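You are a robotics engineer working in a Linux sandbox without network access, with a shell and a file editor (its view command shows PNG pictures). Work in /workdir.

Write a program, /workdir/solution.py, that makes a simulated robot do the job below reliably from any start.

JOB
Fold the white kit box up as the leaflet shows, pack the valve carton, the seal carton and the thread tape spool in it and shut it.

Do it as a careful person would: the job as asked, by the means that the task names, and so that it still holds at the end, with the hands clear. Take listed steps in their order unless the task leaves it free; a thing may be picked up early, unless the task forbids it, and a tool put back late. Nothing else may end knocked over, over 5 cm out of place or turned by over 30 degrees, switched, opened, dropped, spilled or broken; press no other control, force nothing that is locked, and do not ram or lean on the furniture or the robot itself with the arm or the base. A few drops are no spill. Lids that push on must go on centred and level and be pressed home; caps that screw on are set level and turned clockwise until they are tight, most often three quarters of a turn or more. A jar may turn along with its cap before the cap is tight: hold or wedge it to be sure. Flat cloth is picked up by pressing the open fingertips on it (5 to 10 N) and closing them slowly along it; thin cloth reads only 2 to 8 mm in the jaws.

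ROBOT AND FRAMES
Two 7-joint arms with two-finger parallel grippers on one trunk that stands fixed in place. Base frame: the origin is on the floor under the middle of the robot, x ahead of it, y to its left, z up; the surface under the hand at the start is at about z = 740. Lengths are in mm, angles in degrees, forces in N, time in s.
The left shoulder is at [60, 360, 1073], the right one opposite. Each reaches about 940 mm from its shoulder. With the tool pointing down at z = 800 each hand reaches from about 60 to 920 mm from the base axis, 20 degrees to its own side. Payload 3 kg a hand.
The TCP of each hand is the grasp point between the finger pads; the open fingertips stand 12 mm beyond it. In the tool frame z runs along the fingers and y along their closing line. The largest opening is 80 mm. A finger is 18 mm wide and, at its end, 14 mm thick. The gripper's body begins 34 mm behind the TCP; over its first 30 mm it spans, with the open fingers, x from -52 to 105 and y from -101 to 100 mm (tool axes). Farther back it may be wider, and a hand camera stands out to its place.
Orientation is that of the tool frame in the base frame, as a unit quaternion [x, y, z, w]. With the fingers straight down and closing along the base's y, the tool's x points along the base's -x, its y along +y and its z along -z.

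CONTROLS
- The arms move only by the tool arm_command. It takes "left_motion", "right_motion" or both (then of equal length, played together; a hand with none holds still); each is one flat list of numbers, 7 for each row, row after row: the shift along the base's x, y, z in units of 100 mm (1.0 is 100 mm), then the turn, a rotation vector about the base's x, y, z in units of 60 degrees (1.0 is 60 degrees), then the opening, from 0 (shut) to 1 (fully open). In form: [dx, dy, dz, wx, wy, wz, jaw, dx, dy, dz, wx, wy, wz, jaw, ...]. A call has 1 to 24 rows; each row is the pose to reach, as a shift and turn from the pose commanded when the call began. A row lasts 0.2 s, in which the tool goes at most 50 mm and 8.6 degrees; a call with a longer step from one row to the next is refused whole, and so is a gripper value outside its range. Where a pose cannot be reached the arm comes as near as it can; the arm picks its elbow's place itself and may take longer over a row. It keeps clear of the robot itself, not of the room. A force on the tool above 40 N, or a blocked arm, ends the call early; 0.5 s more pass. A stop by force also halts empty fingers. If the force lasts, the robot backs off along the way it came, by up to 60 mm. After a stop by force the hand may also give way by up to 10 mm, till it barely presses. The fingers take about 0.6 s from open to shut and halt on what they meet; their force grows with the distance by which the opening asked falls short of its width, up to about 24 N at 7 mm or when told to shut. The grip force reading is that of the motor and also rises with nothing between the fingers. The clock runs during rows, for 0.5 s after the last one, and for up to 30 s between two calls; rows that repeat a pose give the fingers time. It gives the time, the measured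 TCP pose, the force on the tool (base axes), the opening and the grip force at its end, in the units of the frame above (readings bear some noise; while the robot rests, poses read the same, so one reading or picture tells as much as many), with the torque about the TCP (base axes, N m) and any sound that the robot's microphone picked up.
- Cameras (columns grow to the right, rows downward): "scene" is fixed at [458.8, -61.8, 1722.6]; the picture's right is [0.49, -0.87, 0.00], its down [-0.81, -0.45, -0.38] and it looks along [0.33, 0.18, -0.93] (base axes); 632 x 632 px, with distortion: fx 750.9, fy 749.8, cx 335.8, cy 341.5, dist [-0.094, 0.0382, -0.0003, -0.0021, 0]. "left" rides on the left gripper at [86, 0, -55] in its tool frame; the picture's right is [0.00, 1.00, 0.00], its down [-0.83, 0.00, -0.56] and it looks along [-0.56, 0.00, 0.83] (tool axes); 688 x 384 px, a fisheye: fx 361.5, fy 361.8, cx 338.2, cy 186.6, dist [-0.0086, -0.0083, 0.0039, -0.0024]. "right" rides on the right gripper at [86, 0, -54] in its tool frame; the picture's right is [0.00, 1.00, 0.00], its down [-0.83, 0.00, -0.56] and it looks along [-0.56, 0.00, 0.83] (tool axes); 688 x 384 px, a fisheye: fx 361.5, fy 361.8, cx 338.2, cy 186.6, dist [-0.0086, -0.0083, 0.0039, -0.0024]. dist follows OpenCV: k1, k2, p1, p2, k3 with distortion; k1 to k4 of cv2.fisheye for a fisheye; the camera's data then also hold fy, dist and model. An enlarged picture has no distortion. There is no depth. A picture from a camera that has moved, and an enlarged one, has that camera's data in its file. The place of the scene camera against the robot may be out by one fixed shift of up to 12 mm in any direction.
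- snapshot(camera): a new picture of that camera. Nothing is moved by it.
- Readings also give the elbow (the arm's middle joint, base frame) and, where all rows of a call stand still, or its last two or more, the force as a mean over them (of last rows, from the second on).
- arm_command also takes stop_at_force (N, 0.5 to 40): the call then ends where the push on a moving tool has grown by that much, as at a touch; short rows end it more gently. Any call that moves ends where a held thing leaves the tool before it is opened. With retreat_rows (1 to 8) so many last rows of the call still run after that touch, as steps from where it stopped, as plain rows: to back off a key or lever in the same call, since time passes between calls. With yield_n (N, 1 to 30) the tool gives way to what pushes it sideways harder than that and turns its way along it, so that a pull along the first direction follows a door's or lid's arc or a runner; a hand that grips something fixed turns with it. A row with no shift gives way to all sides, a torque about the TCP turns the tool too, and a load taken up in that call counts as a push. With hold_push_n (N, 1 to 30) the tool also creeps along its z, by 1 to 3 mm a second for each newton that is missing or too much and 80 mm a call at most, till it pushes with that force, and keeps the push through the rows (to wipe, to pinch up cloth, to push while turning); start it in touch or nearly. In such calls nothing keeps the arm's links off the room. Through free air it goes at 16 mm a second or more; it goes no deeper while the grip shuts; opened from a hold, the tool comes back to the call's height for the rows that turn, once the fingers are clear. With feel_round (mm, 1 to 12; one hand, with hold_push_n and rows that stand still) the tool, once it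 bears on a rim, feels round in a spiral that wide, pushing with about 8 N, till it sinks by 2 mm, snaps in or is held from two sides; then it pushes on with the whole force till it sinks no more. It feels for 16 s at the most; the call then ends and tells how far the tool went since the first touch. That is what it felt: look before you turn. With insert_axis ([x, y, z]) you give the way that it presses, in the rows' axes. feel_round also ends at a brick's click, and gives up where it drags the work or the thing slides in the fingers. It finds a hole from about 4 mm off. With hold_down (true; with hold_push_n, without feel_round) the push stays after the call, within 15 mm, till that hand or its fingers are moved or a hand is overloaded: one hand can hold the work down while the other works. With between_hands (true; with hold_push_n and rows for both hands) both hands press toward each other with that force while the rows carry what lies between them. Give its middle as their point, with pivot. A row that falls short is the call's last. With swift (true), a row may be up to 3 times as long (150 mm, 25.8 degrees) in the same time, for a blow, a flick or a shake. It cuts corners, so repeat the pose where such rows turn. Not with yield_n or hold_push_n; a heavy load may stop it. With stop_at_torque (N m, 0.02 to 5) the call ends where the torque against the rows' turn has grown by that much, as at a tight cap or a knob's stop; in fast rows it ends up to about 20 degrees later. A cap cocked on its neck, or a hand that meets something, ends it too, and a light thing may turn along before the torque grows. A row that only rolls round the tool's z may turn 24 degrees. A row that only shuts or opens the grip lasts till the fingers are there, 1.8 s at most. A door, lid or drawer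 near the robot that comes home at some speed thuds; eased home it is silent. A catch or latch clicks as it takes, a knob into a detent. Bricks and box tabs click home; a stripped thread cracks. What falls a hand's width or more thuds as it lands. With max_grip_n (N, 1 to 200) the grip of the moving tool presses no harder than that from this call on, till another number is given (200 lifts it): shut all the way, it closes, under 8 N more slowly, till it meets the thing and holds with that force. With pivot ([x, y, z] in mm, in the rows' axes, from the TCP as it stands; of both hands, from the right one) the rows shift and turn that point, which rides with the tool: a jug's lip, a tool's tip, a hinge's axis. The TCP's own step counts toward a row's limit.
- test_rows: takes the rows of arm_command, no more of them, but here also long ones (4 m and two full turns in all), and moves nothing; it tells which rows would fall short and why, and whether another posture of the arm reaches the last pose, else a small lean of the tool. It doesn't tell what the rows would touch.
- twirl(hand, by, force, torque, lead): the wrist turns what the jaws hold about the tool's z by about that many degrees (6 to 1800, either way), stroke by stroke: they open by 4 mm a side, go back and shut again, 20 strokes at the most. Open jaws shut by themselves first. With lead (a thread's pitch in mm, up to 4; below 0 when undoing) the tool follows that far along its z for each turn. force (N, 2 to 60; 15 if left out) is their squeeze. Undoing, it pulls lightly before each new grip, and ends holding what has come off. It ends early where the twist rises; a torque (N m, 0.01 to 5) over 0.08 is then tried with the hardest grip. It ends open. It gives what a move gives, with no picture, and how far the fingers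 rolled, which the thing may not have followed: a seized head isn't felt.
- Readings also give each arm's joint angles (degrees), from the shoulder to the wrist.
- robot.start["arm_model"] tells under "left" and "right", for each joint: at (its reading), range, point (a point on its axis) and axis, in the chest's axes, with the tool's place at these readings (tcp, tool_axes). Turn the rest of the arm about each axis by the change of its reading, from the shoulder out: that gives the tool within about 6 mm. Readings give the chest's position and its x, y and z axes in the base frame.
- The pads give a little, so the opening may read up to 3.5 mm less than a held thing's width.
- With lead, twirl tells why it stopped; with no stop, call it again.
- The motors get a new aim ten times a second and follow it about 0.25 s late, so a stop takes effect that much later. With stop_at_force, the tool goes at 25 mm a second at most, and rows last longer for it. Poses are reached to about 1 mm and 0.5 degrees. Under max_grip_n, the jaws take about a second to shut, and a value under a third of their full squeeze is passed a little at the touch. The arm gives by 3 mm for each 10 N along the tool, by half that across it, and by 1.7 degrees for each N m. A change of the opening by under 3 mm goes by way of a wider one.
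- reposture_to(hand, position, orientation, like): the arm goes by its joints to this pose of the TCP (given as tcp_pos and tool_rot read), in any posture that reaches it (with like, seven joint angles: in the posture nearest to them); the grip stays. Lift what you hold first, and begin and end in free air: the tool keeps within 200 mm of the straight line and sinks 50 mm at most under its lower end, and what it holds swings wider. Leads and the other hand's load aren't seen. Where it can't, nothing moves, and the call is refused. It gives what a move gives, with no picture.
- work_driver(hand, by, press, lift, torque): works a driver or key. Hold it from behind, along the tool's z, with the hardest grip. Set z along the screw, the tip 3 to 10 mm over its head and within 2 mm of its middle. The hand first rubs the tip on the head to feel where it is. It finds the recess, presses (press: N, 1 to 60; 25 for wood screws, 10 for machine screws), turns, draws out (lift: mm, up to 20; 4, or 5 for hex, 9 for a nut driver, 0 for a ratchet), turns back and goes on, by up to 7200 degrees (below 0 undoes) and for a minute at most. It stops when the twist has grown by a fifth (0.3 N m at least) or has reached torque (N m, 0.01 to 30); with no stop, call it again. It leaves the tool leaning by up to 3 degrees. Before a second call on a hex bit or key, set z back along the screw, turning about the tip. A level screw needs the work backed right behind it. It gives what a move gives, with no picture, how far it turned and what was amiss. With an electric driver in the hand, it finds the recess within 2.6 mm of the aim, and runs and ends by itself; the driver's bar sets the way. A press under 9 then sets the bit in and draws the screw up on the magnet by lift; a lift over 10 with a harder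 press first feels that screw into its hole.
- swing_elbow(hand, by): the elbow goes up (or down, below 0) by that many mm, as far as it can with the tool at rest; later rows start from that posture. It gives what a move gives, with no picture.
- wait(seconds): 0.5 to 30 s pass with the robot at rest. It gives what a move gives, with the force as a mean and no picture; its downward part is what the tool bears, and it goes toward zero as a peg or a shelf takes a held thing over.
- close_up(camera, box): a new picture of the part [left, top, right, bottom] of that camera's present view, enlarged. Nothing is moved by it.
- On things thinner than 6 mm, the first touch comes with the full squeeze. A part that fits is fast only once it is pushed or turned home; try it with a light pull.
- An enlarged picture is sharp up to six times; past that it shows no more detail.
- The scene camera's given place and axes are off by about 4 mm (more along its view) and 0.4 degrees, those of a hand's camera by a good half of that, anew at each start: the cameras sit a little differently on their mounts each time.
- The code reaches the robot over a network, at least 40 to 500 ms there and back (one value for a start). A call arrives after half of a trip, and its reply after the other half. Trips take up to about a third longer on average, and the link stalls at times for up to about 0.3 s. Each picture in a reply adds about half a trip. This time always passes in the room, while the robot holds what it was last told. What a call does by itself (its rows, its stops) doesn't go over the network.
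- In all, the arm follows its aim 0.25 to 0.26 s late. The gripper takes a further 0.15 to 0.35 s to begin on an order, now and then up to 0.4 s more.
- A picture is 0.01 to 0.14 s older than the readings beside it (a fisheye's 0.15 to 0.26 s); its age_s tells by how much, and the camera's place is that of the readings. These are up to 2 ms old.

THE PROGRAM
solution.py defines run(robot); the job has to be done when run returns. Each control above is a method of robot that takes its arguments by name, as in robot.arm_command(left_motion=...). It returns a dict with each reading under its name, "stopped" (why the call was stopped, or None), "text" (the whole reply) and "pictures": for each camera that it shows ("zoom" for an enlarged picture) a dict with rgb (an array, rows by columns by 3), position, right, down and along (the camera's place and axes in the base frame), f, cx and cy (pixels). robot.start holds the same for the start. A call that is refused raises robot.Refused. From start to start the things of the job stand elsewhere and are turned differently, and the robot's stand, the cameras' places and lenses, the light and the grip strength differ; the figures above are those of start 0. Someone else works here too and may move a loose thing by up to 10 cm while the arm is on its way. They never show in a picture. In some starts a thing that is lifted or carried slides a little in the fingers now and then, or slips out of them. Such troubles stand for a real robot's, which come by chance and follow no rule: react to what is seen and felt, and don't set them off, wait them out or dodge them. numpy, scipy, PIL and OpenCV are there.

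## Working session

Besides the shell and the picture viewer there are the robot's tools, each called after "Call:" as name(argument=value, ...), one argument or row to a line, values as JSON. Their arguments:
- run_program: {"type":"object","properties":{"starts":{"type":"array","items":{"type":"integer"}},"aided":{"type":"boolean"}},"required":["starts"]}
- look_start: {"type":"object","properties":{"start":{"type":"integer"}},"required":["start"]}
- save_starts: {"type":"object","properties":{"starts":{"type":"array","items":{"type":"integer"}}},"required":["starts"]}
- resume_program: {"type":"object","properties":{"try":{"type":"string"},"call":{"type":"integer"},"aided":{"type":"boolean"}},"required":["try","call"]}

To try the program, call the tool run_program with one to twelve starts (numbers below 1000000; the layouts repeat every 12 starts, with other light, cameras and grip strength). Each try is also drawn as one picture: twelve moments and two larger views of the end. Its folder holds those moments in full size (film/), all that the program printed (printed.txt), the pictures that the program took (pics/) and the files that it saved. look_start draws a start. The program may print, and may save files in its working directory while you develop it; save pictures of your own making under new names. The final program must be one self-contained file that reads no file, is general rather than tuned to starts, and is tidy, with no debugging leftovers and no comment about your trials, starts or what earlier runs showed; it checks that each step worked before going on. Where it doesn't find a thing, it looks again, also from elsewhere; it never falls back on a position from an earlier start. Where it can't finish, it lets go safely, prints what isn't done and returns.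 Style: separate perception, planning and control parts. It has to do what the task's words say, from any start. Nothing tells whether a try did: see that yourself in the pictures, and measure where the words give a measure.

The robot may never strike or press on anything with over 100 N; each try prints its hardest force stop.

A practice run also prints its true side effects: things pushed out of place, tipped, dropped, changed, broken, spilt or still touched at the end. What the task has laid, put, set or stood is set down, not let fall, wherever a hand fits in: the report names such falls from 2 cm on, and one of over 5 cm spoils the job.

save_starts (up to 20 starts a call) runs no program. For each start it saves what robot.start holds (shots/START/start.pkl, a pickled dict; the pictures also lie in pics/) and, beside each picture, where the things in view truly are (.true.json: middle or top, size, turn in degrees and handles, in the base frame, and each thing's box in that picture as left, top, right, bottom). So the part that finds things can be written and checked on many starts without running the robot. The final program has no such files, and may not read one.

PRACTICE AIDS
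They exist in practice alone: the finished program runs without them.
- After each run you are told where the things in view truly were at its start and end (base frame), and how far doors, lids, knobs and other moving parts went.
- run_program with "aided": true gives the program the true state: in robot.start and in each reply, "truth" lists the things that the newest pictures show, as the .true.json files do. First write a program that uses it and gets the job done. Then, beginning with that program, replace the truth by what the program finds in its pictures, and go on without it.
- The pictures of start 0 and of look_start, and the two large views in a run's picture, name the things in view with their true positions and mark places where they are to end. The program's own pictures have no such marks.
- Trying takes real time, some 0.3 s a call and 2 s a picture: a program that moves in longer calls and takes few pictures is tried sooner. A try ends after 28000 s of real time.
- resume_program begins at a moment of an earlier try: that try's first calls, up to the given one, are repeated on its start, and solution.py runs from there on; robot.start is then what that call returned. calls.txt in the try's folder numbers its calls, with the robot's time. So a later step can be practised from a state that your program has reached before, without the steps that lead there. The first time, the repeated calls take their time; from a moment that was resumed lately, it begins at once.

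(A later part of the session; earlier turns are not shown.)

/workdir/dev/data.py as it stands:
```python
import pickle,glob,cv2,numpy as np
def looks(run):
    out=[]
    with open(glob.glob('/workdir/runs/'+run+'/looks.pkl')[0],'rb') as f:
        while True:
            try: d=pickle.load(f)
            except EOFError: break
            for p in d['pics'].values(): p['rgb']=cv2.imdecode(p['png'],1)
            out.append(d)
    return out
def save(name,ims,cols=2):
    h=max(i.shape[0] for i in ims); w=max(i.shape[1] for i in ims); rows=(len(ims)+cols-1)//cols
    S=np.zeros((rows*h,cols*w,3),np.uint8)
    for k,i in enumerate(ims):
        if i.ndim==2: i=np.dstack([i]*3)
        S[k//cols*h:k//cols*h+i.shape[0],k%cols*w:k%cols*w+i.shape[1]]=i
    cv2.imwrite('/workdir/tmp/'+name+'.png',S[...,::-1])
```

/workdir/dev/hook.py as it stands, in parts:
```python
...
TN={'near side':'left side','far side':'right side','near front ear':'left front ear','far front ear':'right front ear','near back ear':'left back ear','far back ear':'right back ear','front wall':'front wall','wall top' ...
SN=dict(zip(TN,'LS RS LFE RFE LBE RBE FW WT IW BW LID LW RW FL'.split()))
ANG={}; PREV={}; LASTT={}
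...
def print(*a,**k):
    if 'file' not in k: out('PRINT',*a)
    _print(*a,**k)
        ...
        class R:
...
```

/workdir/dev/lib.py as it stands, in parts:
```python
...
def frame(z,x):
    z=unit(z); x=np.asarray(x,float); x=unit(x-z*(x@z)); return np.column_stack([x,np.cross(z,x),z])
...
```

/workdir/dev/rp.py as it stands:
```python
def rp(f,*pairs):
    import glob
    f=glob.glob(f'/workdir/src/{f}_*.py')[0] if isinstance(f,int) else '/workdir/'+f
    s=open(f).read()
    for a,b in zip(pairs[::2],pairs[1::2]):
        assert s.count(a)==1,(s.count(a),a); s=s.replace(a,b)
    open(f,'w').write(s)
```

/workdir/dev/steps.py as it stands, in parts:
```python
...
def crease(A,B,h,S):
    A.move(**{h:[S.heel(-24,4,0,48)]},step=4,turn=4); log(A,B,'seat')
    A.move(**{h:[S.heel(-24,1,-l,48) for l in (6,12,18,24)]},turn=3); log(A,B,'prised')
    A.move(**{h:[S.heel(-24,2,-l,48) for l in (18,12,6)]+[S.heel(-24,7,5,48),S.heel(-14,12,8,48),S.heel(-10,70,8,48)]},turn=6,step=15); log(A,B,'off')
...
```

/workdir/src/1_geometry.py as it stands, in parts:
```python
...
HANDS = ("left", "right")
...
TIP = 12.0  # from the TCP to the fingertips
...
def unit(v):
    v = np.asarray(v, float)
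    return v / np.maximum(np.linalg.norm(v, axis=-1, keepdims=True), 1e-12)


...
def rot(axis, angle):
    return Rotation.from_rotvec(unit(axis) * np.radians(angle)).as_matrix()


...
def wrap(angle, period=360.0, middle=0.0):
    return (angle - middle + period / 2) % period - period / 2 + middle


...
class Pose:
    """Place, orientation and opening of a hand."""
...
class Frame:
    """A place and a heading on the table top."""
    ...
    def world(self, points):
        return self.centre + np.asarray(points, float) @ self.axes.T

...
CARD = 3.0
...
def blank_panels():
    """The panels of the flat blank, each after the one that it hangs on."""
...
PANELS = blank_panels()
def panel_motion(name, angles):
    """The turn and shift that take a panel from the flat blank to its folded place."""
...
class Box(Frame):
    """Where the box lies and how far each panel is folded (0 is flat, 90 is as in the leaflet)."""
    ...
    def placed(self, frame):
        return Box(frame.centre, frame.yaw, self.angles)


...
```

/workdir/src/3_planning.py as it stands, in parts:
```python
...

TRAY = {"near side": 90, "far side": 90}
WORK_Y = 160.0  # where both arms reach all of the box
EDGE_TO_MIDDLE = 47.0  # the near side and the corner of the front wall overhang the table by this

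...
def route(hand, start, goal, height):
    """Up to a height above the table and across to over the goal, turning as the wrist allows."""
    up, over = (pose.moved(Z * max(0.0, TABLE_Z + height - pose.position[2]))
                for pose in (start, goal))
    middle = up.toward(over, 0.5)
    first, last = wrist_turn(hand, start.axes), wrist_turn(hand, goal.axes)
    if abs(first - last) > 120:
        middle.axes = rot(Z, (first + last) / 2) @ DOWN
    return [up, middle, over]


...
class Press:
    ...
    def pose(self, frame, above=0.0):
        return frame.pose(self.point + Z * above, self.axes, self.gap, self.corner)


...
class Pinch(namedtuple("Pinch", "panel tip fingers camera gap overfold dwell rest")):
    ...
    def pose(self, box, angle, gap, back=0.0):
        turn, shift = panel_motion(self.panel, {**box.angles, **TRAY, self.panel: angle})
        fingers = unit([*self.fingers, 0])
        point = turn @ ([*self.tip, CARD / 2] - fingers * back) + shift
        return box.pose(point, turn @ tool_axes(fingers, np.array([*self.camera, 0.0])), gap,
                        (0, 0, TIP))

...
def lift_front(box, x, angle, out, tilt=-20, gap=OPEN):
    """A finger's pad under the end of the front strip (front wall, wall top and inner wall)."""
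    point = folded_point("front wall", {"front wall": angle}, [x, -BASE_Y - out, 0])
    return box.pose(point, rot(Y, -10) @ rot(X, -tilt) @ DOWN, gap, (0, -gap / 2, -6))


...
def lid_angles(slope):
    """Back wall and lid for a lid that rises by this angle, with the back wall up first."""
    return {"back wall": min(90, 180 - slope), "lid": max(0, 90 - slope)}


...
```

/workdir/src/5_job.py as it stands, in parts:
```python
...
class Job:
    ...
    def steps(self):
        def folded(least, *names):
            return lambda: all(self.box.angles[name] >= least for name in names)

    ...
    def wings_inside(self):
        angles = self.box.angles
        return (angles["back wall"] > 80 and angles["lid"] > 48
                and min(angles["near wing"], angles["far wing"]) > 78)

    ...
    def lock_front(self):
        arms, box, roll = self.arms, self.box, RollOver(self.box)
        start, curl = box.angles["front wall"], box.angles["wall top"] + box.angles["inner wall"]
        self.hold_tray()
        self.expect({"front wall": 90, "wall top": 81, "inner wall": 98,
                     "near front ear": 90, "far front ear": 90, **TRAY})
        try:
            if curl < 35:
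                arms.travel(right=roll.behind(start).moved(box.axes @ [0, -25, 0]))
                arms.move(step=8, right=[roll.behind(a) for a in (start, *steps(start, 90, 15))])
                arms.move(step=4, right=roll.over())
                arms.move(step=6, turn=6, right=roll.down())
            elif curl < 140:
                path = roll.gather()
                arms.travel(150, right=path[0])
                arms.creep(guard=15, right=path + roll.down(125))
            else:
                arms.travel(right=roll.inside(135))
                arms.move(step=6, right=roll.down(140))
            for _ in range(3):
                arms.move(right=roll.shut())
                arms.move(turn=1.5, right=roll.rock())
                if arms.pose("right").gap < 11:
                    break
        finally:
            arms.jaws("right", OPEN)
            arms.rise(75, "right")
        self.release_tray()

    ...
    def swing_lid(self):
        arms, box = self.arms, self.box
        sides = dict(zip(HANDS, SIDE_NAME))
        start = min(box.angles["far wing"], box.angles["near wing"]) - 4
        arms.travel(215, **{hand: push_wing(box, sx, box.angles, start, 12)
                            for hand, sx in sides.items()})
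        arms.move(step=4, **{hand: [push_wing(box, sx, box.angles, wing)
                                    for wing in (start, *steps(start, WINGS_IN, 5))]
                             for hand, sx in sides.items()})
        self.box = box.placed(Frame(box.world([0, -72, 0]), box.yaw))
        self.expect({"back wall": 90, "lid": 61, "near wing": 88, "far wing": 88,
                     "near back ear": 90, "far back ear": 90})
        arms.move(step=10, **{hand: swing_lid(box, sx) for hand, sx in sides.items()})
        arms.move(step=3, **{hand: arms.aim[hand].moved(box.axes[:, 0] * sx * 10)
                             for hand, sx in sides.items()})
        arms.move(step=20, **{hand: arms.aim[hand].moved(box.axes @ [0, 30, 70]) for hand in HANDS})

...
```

View /workdir/tmp/a.png

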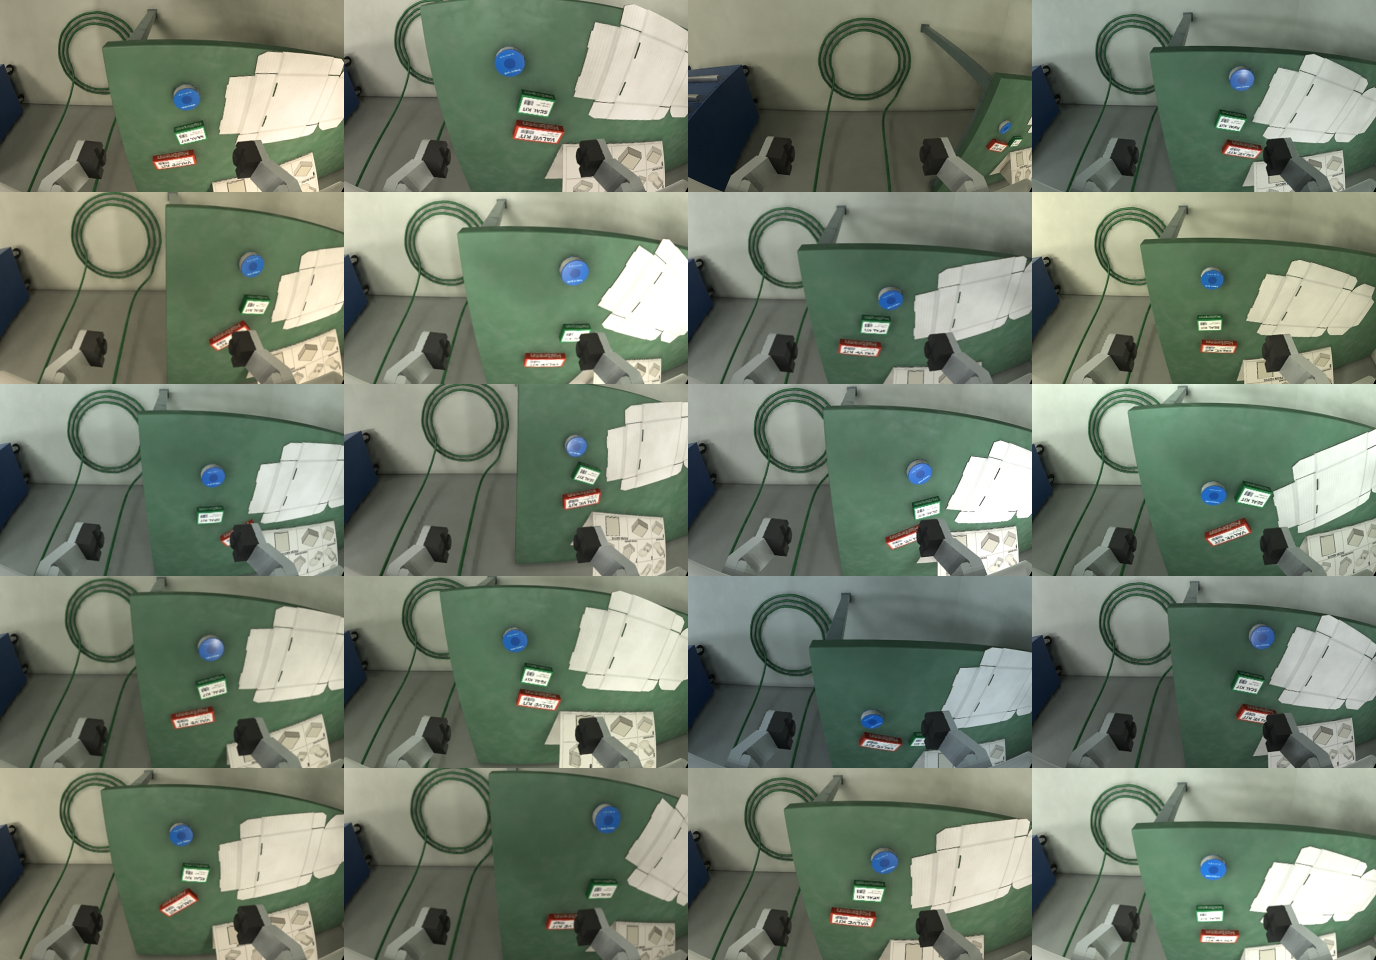

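```bash
cd /workdir && cp -r src tmp/src_ctx3 && ./P - <<'E'
from rp import rp
rp(1,'''def panel_motion(name, angles):
    """The turn and shift that take a panel from the flat blank to its folded place."""
    turn, shift = np.eye(3), np.zeros(3)
    while PANELS[name].parent:
        panel = PANELS[name]
        hinge = np.array([*panel.hinge, CARD / 2])
        ox, oy = panel.outward
        fold = cv2.Rodrigues(np.radians(angles.get(name, 0.0)) * np.array([oy, -ox, 0.0]))[0]
        turn, shift = fold @ turn, hinge + fold @ (shift - hinge)
        name = panel.parent
    return turn, shift
''','''def panel_motions(angles):
    """The turn and shift that take each panel from the flat blank to its folded place."""
    motions = {"base": (np.eye(3), np.zeros(3))}
    for name in FOLDS:
        parent, hinge, (ox, oy), _ = PANELS[name]
        hinge = np.array([*hinge, CARD / 2])
        fold = cv2.Rodrigues(np.radians(angles.get(name, 0.0)) * np.array([oy, -ox, 0.0]))[0]
        turn, shift = motions[parent]
        motions[name] = turn @ fold, shift + turn @ (hinge - fold @ hinge)
    return motions
''','panel_motion(name, angles)\n','panel_motions(angles)[name]\n',
'PANELS = blank_panels()\n','PANELS = blank_panels()\nFOLDS = [name for name, panel in PANELS.items() if panel.parent]\n',
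'{**{name: 0.0 for name in PANELS if name != "base"}, **(angles or {})}','{**dict.fromkeys(FOLDS, 0.0), **(angles or {})}')
rp(3,'panel_motion(self.panel, {**box.angles, **TRAY, self.panel: angle})','panel_motions({**box.angles, **TRAY, self.panel: angle})[self.panel]')
E
cat > src/2_perception.py <<'E'


# ------------------------------------------------------------------------------------------------
# Perception
# ------------------------------------------------------------------------------------------------

def ramp(values, low, high):
    return np.clip((values - low) / (high - low), 0, 1)


def sample(image, pixels):
    return cv2.remap(image, pixels.astype(np.float32), None, cv2.INTER_LINEAR)


def fill(mask, pixels):
    return cv2.fillPoly(mask, [np.int32(pixels * 16)], 1, shift=4)


class View:
    """A picture of a hand camera, sorted into what is green table, white card and cut edge."""

    def __init__(self, hand, picture, pose, mount):
        self.hand, self.picture = hand, picture
        self.set_mount(mount)
        self.rgb = self.white_balanced(np.asarray(picture["rgb"], np.float32))
        self.clear = self.clear_of_fingers(pose)
        red, green, blue = cv2.split(cv2.GaussianBlur(self.rgb, (0, 0), 0.8))
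        grey = (red + blue) / 2
        self.green = ramp(1 - grey / (green + 0.01), 0.09, 0.17) * self.clear
        self.white = (1 - self.green) * ramp(np.minimum(red, blue), 0.2, 0.3) * self.clear
        self.brown = np.minimum(red - blue, 4 * (green - blue)) * self.clear
        self.slope = np.dstack([cv2.Sobel(grey, -1, *order, scale=1 / 8) * self.clear
                                for order in ((1, 0), (0, 1))])

    @staticmethod
    def white_balanced(rgb):
        """The picture scaled so that well lit card is 1 in each colour."""
        pixels = cv2.blur(rgb, (3, 3))[::3, ::3].reshape(-1, 3)
        pale = pixels[(pixels.max(axis=1) < 245) & (pixels @ [1, -1.72, 1] > 0)]
        level = pale.min(axis=1)
        white = np.median(pale[level >= np.percentile(level, 80)], axis=0)
        return np.minimum(rgb / white, 255 / white.max())

    def set_mount(self, mount):
        """Correct the camera's given place by a shift and a turn in its own axes."""
        axes = np.column_stack([self.picture[key] for key in ("right", "down", "along")])
        self.position = self.picture["position"] + axes @ mount[:3]
        self.axes = axes @ cv2.Rodrigues(np.radians(mount[3:]))[0]

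    def project(self, points):
        lens = self.picture
        local = (points - self.position) @ self.axes
        radius = np.hypot(local[..., :1], local[..., 1:2]) + 1e-9
        angle = np.minimum(np.arctan2(radius, local[..., 2:]), 1.6)
        bent = angle * np.polyval([*lens["dist"][::-1], 1], angle ** 2)
        return local[..., :2] * bent / radius * [lens["f"], lens["fy"]] + [lens["cx"], lens["cy"]]

    def empty_mask(self):
        return np.zeros(self.rgb.shape[:2], np.uint8)

    def clear_of_fingers(self, pose):
        mask, inner = self.empty_mask(), pose.gap / 2 - 3
        for side in (-1, 1):
            finger = np.array([(x, side * y, z) for x in (-15, 15) for y, z in (
                (inner, TIP + 2), (inner + 22, TIP + 2), (inner, -20), (inner + 45, -45))])
            pixels = self.project(pose.position + finger @ pose.axes.T)
            fill(mask, cv2.convexHull(np.float32(pixels)))
        mask[[0, -1]] = mask[:, [0, -1]] = 1
        return np.float32(1 - cv2.dilate(mask, np.ones((5, 5))))

    def from_above(self, image, frame, xs, ys, height=0.0):
        """An image redrawn as a map of a level plane, with a row for each x of the frame."""
        grid = np.dstack(np.meshgrid(xs, ys, [height], indexing="ij"))
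        return sample(image, self.project(frame.world(grid)))

    def cover(self, edge):
        """Up to 1 where something white covers the table, down to -1 where the table is bare."""
        corners = np.array([[5, -450, 0], [5, 600, 0], [450, 600, 0], [450, -450, 0], [5, -450, 0]])
        border = np.vstack([steps(a, b, 25) for a, b in zip(corners, corners[1:])])
        return self.white * fill(self.empty_mask(), self.project(edge.world(border))) - self.green


def find_table_edge(views):
    """The table's near edge, as a frame with x pointing onto the table. The views have to be
    taken from beyond that edge, so that they do not show the table's front."""
    xs, ys = np.arange(400.0, 700.0), np.arange(-300.0, 700.0, 4)
    points = []
    for view in views:
        green, clear = (view.from_above(image, Frame((0, 0), 0), xs, ys)
                        for image in (view.green, view.clear))
        rise = cv2.filter2D(green, -1, np.sign(np.arange(-12.0, 13))[:, None] / 12)
        rise *= cv2.erode(clear, np.ones((25, 1)))
        for y, column in zip(ys, rise.T):
            first = np.argmax(column > 0.6)
            if first:
                points.append((xs[first + np.argmax(column[first:first + 12])], y))
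    if len(points) < 60:
        return None
    x, y = np.transpose(points)
    lines = [(slope, np.median(x - slope * y)) for slope in np.linspace(-0.2, 0.2, 101)]
    on_line = max((np.abs(x - np.polyval(line, y)) < 2.5 for line in lines), key=np.sum)
    if on_line.sum() < 60:
        return None
    line = np.polyfit(y[on_line], x[on_line], 1)
    return Frame((np.polyval(line, 150), 150), -np.degrees(np.arctan(line[0])))


Outline = namedtuple("Outline", "panel start middle outward crease")
Edges = namedtuple("Edges", "panel point pixel normal facing")


def crease_at(name, point):
    """The number of the fold that a point on a panel's border lies on; -1 on a cut edge."""
    for number, fold in enumerate(FOLDS):
        parent, hinge, outward, outline = PANELS[fold]
        ends = [corner for corner in np.array(outline) if abs((corner - hinge) @ outward) < 0.01]
        detour = sum(np.linalg.norm(point - end) for end in ends) - np.linalg.norm(ends[0] - ends[1])
        if name in (fold, parent) and detour < 1e-6:
            return number
    return -1


def blank_outline():
    """The borders of all panels, in short pieces."""
    pieces = []
    for number, (name, panel) in enumerate(PANELS.items()):
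        corners = np.array([(x, y, CARD / 2) for x, y in panel.outline])
        for a, b in zip(corners, np.roll(corners, -1, axis=0)):
            outward = unit(np.cross(b - a, Z))
            outward *= np.sign(outward @ (a - corners.mean(axis=0)))
            nodes = [a, *steps(a, b, 7)]
            pieces += [(number, p, (p + q) / 2, outward, crease_at(name, (p + q)[:2] / 2))
                       for p, q in zip(nodes, nodes[1:])]
    return Outline(*map(np.array, zip(*pieces)))


OUTLINE = blank_outline()
CORNERS = np.array([[(*panel.outline[min(k, len(panel.outline) - 1)], CARD / 2) for k in range(6)]
                    for panel in PANELS.values()])


class Shape:
    """A box as it stands in the room, and what a view should show of it."""

    def __init__(self, box):
        turns, shifts = zip(*panel_motions(box.angles).values())
        self.turns, self.shifts = box.axes @ np.array(turns), box.world(shifts)
        self.folds = np.array([*(box.angles[name] for name in FOLDS), 0.0])

    def place(self, panel, points):
        return np.einsum("nij,nj->ni", self.turns[panel], points) + self.shifts[panel]

    def silhouette(self, view):
        mask, pixels = view.empty_mask(), view.project(self.place(OUTLINE.panel, OUTLINE.start))
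        for number in range(len(PANELS)):
            fill(mask, pixels[OUTLINE.panel == number])
        return mask

    def hides(self, eye, points):
        """Whether each point lies behind some panel, within the cone from the eye through it."""
        corners = CORNERS @ self.turns.transpose(0, 2, 1) + self.shifts[:, None] - eye
        cone = np.cross(corners, np.roll(corners, -1, axis=1))
        cone *= np.sign(cone @ corners.mean(axis=1)[..., None])
        normals, rays = self.turns[..., 2], (points - eye).T
        depth = np.sum(normals * corners[:, 0], axis=1, keepdims=True)
        behind = (normals @ rays - depth) * np.sign(depth) > 0.3
        return np.any(behind & np.all(cone @ rays >= 0, axis=1), axis=0)

    def edges(self, view):
        """The visible cut edges and folded creases. A cut edge that faces the camera shows as a
        brown band; all others show as the border of the panel's visible face."""
        turns, fold = self.turns[OUTLINE.panel], self.folds[OUTLINE.crease]
        to_eye = unit(view.position - self.place(OUTLINE.panel, OUTLINE.middle))
        to_eye = np.einsum("nji,nj->ni", turns, to_eye)
        facing = np.sum(to_eye * OUTLINE.outward, axis=1) * (OUTLINE.crease < 0)
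        face = np.sign(to_eye[:, 2]) * (facing < BAND_FACING) * CARD / 2
        mitre = np.tan(np.radians(np.clip(fold, -100, 100) / 2))
        point = OUTLINE.middle + face[:, None] * (Z - mitre[:, None] * OUTLINE.outward)
        place = self.place(OUTLINE.panel, point)
        pixel = view.project(place)
        along = view.project(self.place(OUTLINE.panel, point + np.cross(Z, OUTLINE.outward))) - pixel
        normal = unit(along[:, ::-1] * [-1, 1]) * np.sign(to_eye[:, 2:])
        seen = (((OUTLINE.crease < 0) | (np.abs(fold) > 40)) & ~self.hides(view.position, place)
                & (sample(view.clear, pixel[None])[0] > 0.5))
        return Edges(*(values[seen] for values in (OUTLINE.panel, point, pixel, normal, facing)))


BAND_FACING = 0.72


def edge_strength(view, edges, offsets):
    """How clearly each edge shows at these offsets across it; from 1 up it is plain to see."""
    if not len(edges.pixel):
        return np.zeros((0, len(offsets)))
    normal, facing = edges.normal[:, None], edges.facing[:, None]
    pixels = edges.pixel[:, None] + normal * np.asarray(offsets)[:, None]
    spread = [normal[..., ::-1] * [-along, along] for along in (-2, 0, 2)]
    slope, brown = (sum(sample(image, pixels + shift) for shift in spread) / len(spread)
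                    for image in (view.slope, view.brown))
    fall = -np.sum(slope * normal, axis=2) / 0.04
    return np.where(facing >= BAND_FACING, brown / 0.08, np.where(facing > 0.2, fall, np.abs(fall)))


def measure_edges(view, edges, reach):
    """Where each edge lies within this many pixels of its expected place, and how surely."""
    offsets = np.arange(-reach - 1, reach + 1.1, 0.5)
    strength = edge_strength(view, edges, offsets)
    before, here, after = strength[:, :-4], strength[:, 2:-2], strength[:, 4:]
    peaks = np.sqrt(np.clip(here, 0, 4)) * ((here > before) & (here > after))
    best = np.arange(len(peaks)), np.argmax(peaks / (1 + (offsets[2:-2] / reach) ** 2 / 2), axis=1)
    bend = np.maximum(2 * here - before - after, 1e-6)
    offset = offsets[2:-2][best[1]] + np.clip((after - before) / (2 * bend), -1, 1)[best]
    return offset, ramp(peaks[best], 0.5, 1.0)


class BoxFit:
    """Fits the model of the box to a set of views."""

    def __init__(self, views, edge):
        self.views = views
        self.covers = [view.cover(edge) for view in views]

    def coverage(self, box):
        """How well the box covers the white and leaves the green bare."""
        shape = Shape(box)
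        return sum(np.vdot(cover, np.float32(shape.silhouette(view)))
                   for view, cover in zip(self.views, self.covers)) / 40

    def agreement(self, box):
        """The coverage, and how well the box's edges lie on edges in the pictures."""
        shape = Shape(box)
        return self.coverage(box) + sum(
            np.sum(ramp(edge_strength(view, shape.edges(view), (-1, 1)).max(axis=1), 0.2, 1) - 0.35)
            for view in self.views)

    def slide(self, box, score, strides):
        """Shift and turn the box for as long as the score grows."""
        best = score(box)
        pivot = box.local(Shape(box).place(OUTLINE.panel, OUTLINE.middle).mean(axis=0))
        for stride in strides:
            improved = True
            while improved:
                improved = False
                for x, y, turn in np.vstack([np.eye(3), -np.eye(3)]) * [1, 1, 0.4] * stride:
                    centre = box.world(pivot - rot(Z, turn) @ pivot + [x, y, 0])
                    trial = box.placed(Frame(centre, box.yaw + turn))
                    if (value := score(trial)) > best:
                        box, best, improved = trial, value, True
        return box

    def scan(self, box, names):
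        """Try each of these folds at all angles."""
        for name in filter(names.__contains__, FOLDS):
            lowest = -45 if name.endswith("ear") else -6
            box = max([box] + [box.folded({name: angle}) for angle in range(lowest, 125, 3)],
                      key=self.agreement)
        return box

    def refine(self, box, loose, mounts=None):
        """Least squares on the edges. Loose folds move freely, the others only a little. With
        mounts, the blank is taken as the gauge and the cameras' mounts are corrected instead."""
        for reach in (6, 4, 3, 2):
            shape, found = Shape(box), []
            for view in self.views:
                edges = shape.edges(view)
                offset, weight = measure_edges(view, edges, reach)
                found.append((edges, np.sum(edges.pixel * edges.normal, axis=1) + offset, weight))
            slack = [0.3 if mounts else 10 if name in loose else 1 for name in FOLDS]

            def changed(values):
                if mounts:
                    mounts.update(zip(HANDS, values[-12:].reshape(2, 6) * MOUNT_PLAY))
                    for view in self.views:
                        view.set_mount(mounts[view.hand])
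                return Box(box.centre[:2] + 10 * values[:2], box.yaw + 5 * values[2],
                           {name: box.angles[name] + give * value
                            for name, give, value in zip(FOLDS, slack, values[3:])})

            def misfit(values):
                trial, misses = Shape(changed(values)), [values]
                for view, (edges, target, weight) in zip(self.views, found):
                    pixels = view.project(trial.place(edges.panel, edges.point))
                    miss = np.sum(pixels * edges.normal, axis=1) - target
                    misses.append(weight * miss / (1 + (3 * miss / reach) ** 2) ** 0.35)
                return np.concatenate(misses)

            start = [*np.zeros(3 + len(FOLDS)),
                     *np.ravel([mounts[hand] / MOUNT_PLAY for hand in mounts or ()])]
            box = changed(least_squares(misfit, start, max_nfev=6).x)
        return box

    def support(self, box):
        """For each panel, the share of its visible edges that the pictures show."""
        shape = Shape(box)
        seen, shown = np.zeros((2, len(PANELS)))
        for view in self.views:
            edges = shape.edges(view)
            np.add.at(seen, edges.panel, 1)
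            np.add.at(shown, edges.panel, edge_strength(view, edges, (-1, 0, 1)).max(axis=1) > 0.5)
        return shown.sum() / max(seen.sum(), 100)


MOUNT_PLAY = np.array([1.5, 1.5, 2.0, 0.2, 0.2, 0.2])
E
cat > dev/vis.py <<'E'
import glob,time
exec(''.join(open(f).read() for f in sorted(glob.glob('/workdir/src/[123]*.py'))))
from data import *
np.set_printoptions(precision=2,suppress=True,linewidth=200)
SN=dict(zip(['near side','far side','near front ear','far front ear','near back ear','far back ear','front wall','wall top','inner wall','back wall','lid','near wing','far wing','flap'],'LS RS LFE RFE LBE RBE FW WT IW BW LID LW RW FL'.split()))
CAM=np.column_stack([[0,1,0],[-.8265,0,-.5628],[-.5628,0,.8265]])
def views(d,mounts=None):
    out=[]
    for h,p in d['pics'].items():
        A=np.column_stack([p[k] for k in('right','down','along')])@CAM.T
        out.append(View(h,p,Pose(p['position']-A@[86,0,-55],A,d['gaps'][h]),mounts[h] if mounts else np.zeros(6)))
    return out
def draw(v,box,s=1):
    im=cv2.resize(v.picture['rgb'],None,fx=s,fy=s,interpolation=cv2.INTER_CUBIC); im[cv2.resize(v.clear,None,fx=s,fy=s)<.5]//=2
    e=Shape(box).edges(v); ok=edge_strength(v,e,(-1,0,1)).max(1)>.5
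    for p,n,f,o in zip(e.pixel,e.normal,e.facing,ok):
        c=(255,0,0) if not o else (0,255,255) if f>=BAND_FACING else (0,0,255)
        q=((p+.5)*s-.5)*16; cv2.line(im,tuple(np.int32(q)),tuple(np.int32(q+n*48)),c,1,cv2.LINE_AA,4)
    return im
def err(b,t,lim=2):
    d=t.local(b.centre); return 'd %.1f %.1f %.2f '%(d[0],d[1],wrap(b.yaw-t.yaw))+' '.join('%s %.0f/%.0f'%(SN[n],b.angles[n],t.angles[n]) for n in FOLDS if abs(b.angles[n]-t.angles[n])>lim)
E
cat > tmp/t1.py <<'E'
from vis import *
for r in ['049_start0','051_start1','051_start2','051_start5','051_start9']:
    L=looks(r); t0=time.time(); V=views(L[0])+views(L[1]); t1=time.time()
    edge=find_table_edge(V[2:]); fit=BoxFit(V,edge); T=Box(*L[1]['true'])
    b=max((Box((x,y),a) for x in (620,680,740) for y in (20,80,140,200) for a in (-30,-10,10,30)),key=fit.coverage)
    b=fit.slide(b,fit.coverage,(16,8,4,2)); t2=time.time(); e0=err(b,T)
    M={h:np.zeros(6) for h in HANDS}; b=fit.refine(b,(),M); t3=time.time()
    edge=find_table_edge(V[2:])
    print(r,'edge',edge.centre[0].round(1),round(edge.yaw,2),e0,'->',err(b,T),'sup %.2f'%fit.support(b),M['left'],M['right'],'t %.1f %.1f %.1f'%(t1-t0,t2-t1,t3-t2))
save('a',[draw(v,b) for v in V])
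E
./P tmp/t1.py
```

```text
049_start0 edge 531.7 0.06 d -0.5 -1.2 -0.38  -> d -0.0 -0.8 -0.16  sup 0.99 [ 1.07  1.29 -1.49 -0.08 -0.09  0.14] [ 1.42  0.97  1.16 -0.24  0.05  0.19] t 0.1 0.2 0.4
051_start1 edge 532.5 -0.15 d 1.1 -0.1 -0.06  -> d 0.2 -0.4 -0.31  sup 0.99 [ 1.57  0.15 -3.75 -0.23 -0.2   0.14] [ 0.4  -1.24  1.36  0.04  0.04  0.13] t 0.0 0.2 0.4
051_start2 edge 531.2 -0.08 d -0.5 -0.9 -0.14  -> d 0.3 -1.2 -0.18  sup 0.99 [-0.42  0.41 -2.08 -0.02 -0.08  0.17] [ 0.37 -0.88 -1.75 -0.04 -0.13  0.15] t 0.0 0.2 0.4
051_start5 edge 533.2 -0.05 d -2.0 -0.0 -0.18  -> d -0.2 -0.5 -0.26  sup 0.99 [-0.55  2.26 -4.48 -0.14 -0.08  0.26] [ 1.59 -0.49  0.26 -0.04 -0.38  0.45] t 0.0 0.2 0.4
051_start9 edge 531.5 0.12 d -0.8 -0.8 -0.25  -> d -0.6 -0.9 -0.07  sup 0.99 [ 0.25 -1.44  4.2  -0.12 -0.05  0.11] [ 1.7  -0.07 -1.97 -0.04  0.14  0.29] t 0.0 0.2 0.4
```

View /workdir/tmp/a.png

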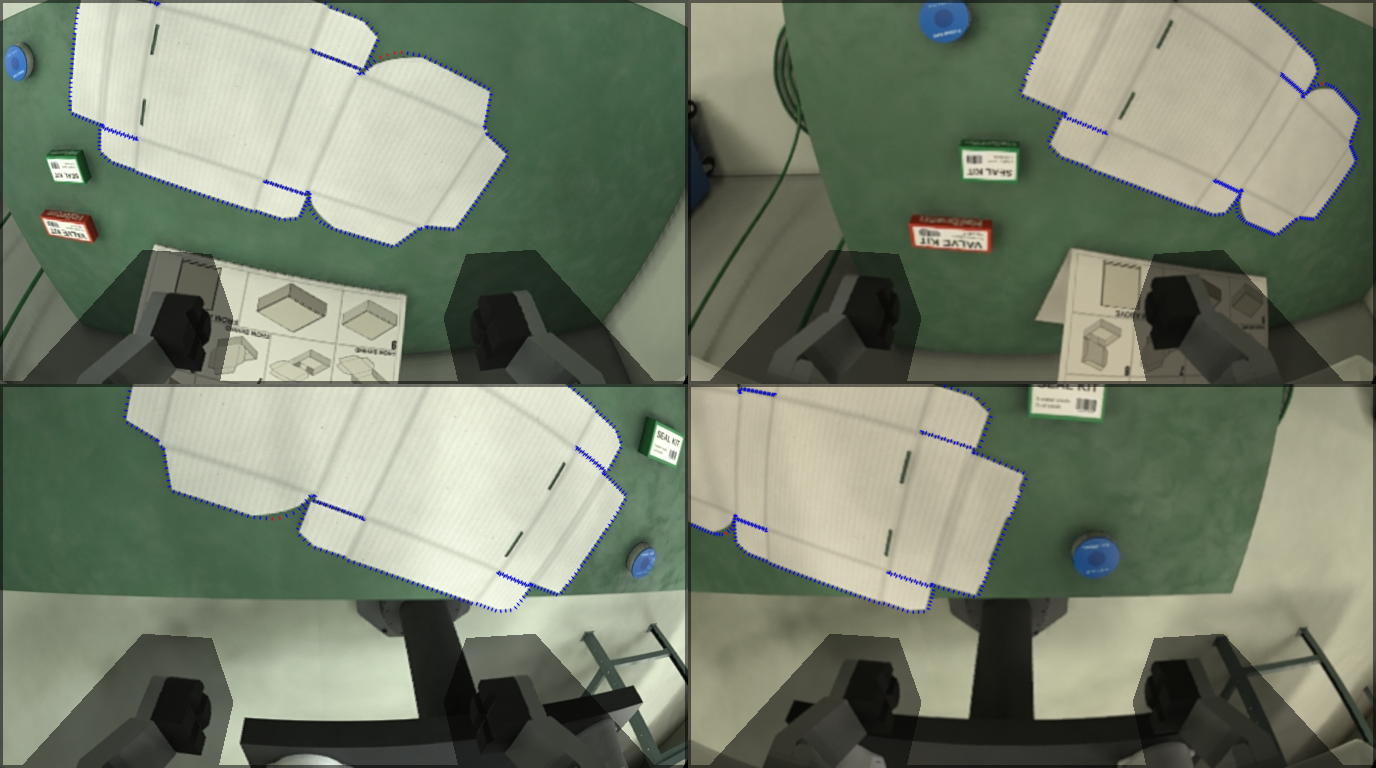

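```bash
cd /workdir && cat >> dev/vis.py <<'E'
RUNS=['049_start0','051_start1','051_start2','051_start5','051_start9']
def calib(L):
    V=views(L[0])+views(L[1]); edge=find_table_edge(V[2:]); fit=BoxFit(V,edge)
    M={h:np.zeros(6) for h in HANDS}; b=fit.refine(Box(*L[1]['true']),(),M); return V,b,M,edge
E
cat > tmp/t2.py <<'E'
from vis import *
xs,ys=np.arange(-150,150,.25),np.arange(-212,372,.25); S=0;W=0; R=[[] for _ in OUTLINE.panel]
for r in RUNS:
    L=looks(r); V,b,M,edge=calib(L); print(err(b,Box(*L[1]['true'])),M['left'],M['right'])
    for v in V:
        w=v.from_above(v.clear,b,xs,ys,3); S=S+v.from_above(v.rgb,b,xs,ys,3)*w[...,None]; W=W+w
        e=Shape(b).edges(v); o,w=measure_edges(v,e,4); sh=Shape(b)
        for k in range(len(o)):
            i=np.argmin(np.abs(OUTLINE.middle[:,:2]-e.point[k,:2]).sum(1)+100*(OUTLINE.panel!=e.panel[k]))
            sc=(v.project(sh.place(e.panel[k:k+1],e.point[k:k+1]+OUTLINE.outward[i]))[0]-e.pixel[k])@e.normal[k]
            if w[k]>.5: R[i].append(o[k]/sc)
last=None
for i in range(len(R)):
    if OUTLINE.crease[i]>=0: continue
    key=(OUTLINE.panel[i],tuple(OUTLINE.outward[i]))
    if key!=last: print('\n'+SN.get(list(PANELS)[key[0]],'base'),OUTLINE.start[i,:2],end=' ')
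    last=key; print('%.1f'%np.median(R[i]) if R[i] else '-',end=' ')
im=np.uint8(np.clip(S/W[...,None]*220,0,255))
for p in PANELS.values():
    o=np.array(p.outline); cv2.polylines(im,[np.int32(np.c_[o[:,1]+212,o[:,0]+150]*4*16)],True,(255,0,0),1,cv2.LINE_AA,4)
save('a',[im[:360,1150:],im[:-361:-1,1150:],im[:500,:1186]],1)
E
./P tmp/t2.py
```

```text
d -0.0 -0.8 -0.16  [ 1.05  1.3  -1.49 -0.08 -0.08  0.14] [ 1.45  0.98  1.16 -0.24  0.05  0.19]
d 0.2 -0.4 -0.31  [ 1.59  0.16 -3.75 -0.23 -0.2   0.14] [ 0.39 -1.23  1.34  0.04  0.04  0.13]
d 0.3 -1.2 -0.18  [-0.42  0.4  -2.07 -0.02 -0.08  0.17] [ 0.36 -0.88 -1.74 -0.04 -0.13  0.15]
d -0.2 -0.5 -0.25  [-0.64  2.19 -4.46 -0.15 -0.07  0.25] [ 1.63 -0.55  0.23 -0.05 -0.38  0.45]
d -0.6 -0.9 -0.07  [ 0.23 -1.44  4.2  -0.12 -0.05  0.11] [ 1.74 -0.07 -1.98 -0.04  0.14  0.29]

FW [  88.  -144.7] 2.6 -1.1 -1.1 -0.9 -1.1 -1.1 -0.9 2.1 
FW [-88.  -91.5] 0.8 -1.0 -1.0 -1.0 -1.0 -1.0 -1.1 -0.6 
FW [ -88.  -144.7] 0.8 0.9 
WT [  84. -152.] -0.2 0.0 
WT [ -84.  -144.7] 0.0 -0.3 
IW [  81.  -202.7] -0.4 -0.2 -0.2 -0.1 -0.1 -0.2 -0.2 -0.2 
IW [ -84. -152.] -0.3 -0.1 -0.2 -0.3 -0.2 -0.2 -0.2 -0.3 
IW [ -81.  -202.7] -0.5 -0.3 1.0 2.6 2.7 2.7 2.7 0.8 -0.2 -0.2 -0.2 -0.2 -0.1 -0.1 -0.1 -0.2 0.9 2.7 2.8 2.8 2.7 1.0 -0.1 -0.2 
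BW [86.5 91.5] -0.9 -0.9 -0.9 -0.7 -0.7 -0.7 -0.8 -0.8 
BW [ 86.5 144.2] 0.8 0.5 
BW [-86.5 144.2] -0.6 -0.4 -0.4 -0.4 -0.4 -0.4 -0.5 -0.6 
LID [ 82.  144.2] 0.8 1.0 
LID [ 82. 318.] 0.8 0.5 
LID [-82. 318.] 1.1 1.1 
FL [ 77.5 318. ] 0.4 0.0 -0.0 -0.0 -0.3 -0.4 -0.5 
FL [ 66.5 363.5] -0.4 -0.2 -0.1 -0.1 -0.1 -0.2 -0.1 -0.0 -0.1 -0.2 -0.1 -0.1 -0.2 -0.2 -0.3 -0.2 -0.2 -0.3 -0.4 
FL [-66.5 363.5] -0.8 -0.4 -0.3 -0.1 -0.0 0.0 0.2 
RS [ 86.5 -88.7] -0.1 
RS [140.  -88.7] -0.2 -0.1 -0.1 0.0 0.0 0.0 -0.1 -0.0 0.0 -0.1 0.0 0.1 0.0 -0.0 0.0 0.1 -0.1 -0.0 0.0 0.0 0.0 0.0 0.0 -0.1 -0.2 -0.4 
RS [93.19 88.7 ] -0.7 
RW [ 82.  151.5] 0.6 0.2 -1.1 -3.6 
RW [105. 158.] -4.3 -4.5 -5.7 
RW [121. 176.] -5.5 -3.8 -2.4 -1.1 
RW [127.5 201. ] -0.4 -0.3 -0.1 -0.2 -0.3 -0.1 -0.1 -0.2 -0.2 -0.1 -0.0 -0.1 -0.2 -0.3 
RW [127.5 294. ] 0.0 0.3 0.4 0.7 0.8 0.9 1.0 
RFE [138.  -88.7] 0.1 -0.2 -0.1 -0.0 -0.1 -0.2 
RFE [ 138.  -128.5] -0.1 -0.1 -0.3 
RFE [ 128.  -148.5] -0.1 0.1 0.1 0.1 0.0 0.0 
RFE [  90.  -148.5] -0.4 -0.7 -0.8 -0.7 -0.7 -0.8 -0.9 -0.7 -0.4 
RBE [138.   88.7] 0.2 -0.1 0.1 0.0 -0.0 -0.1 
RBE [138.  128.5] -0.0 -0.1 -0.3 
RBE [128.  148.5] -0.0 0.1 0.1 0.1 0.1 -0.4 
RBE [ 90.  148.5] -0.1 -0.4 -0.3 -0.3 -0.4 -0.3 -0.2 -0.2 -0.3 
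LS [-86.5 -88.7] -0.4 
LS [-140.   -88.7] -0.3 -0.1 -0.1 -0.1 0.0 -0.0 -0.0 -0.1 -0.1 0.1 0.1 -0.1 0.1 0.0 -0.0 -0.0 -0.0 0.1 0.1 -0.1 -0.1 -0.0 -0.2 -0.0 -0.0 -0.3 
LS [-93.19  88.7 ] -0.6 
LW [-82.  151.5] 0.9 0.6 -0.7 -3.2 
LW [-105.  158.] -4.2 -4.4 -5.9 
LW [-121.  176.] -5.5 -3.8 -2.2 -1.0 
LW [-127.5  201. ] -0.3 -0.2 -0.2 -0.2 -0.1 -0.2 -0.2 -0.2 -0.2 -0.2 -0.2 -0.2 -0.2 -0.3 
LW [-127.5  294. ] -0.2 0.0 0.1 0.4 0.5 0.5 0.8 
LFE [-138.   -88.7] 0.1 -0.1 -0.1 -0.1 -0.1 -0.3 
LFE [-138.  -128.5] -0.2 -0.2 -0.2 
LFE [-128.  -148.5] -0.2 -0.1 -0.1 -0.1 -0.2 -0.2 
LFE [ -90.  -148.5] -0.4 -0.9 -0.8 -0.8 -0.9 -0.8 -0.8 -0.8 -0.4 
LBE [-138.    88.7] 0.1 -0.0 0.1 -0.1 -0.1 -0.2 
LBE [-138.   128.5] -0.2 -0.2 -0.3 
LBE [-128.   148.5] -0.3 -0.1 -0.1 -0.0 -0.2 -0.5 
LBE [-90.  148.5] -0.2 -0.4 -0.3 -0.4 -0.4 -0.4 -0.4 -0.3 -0.4 
```

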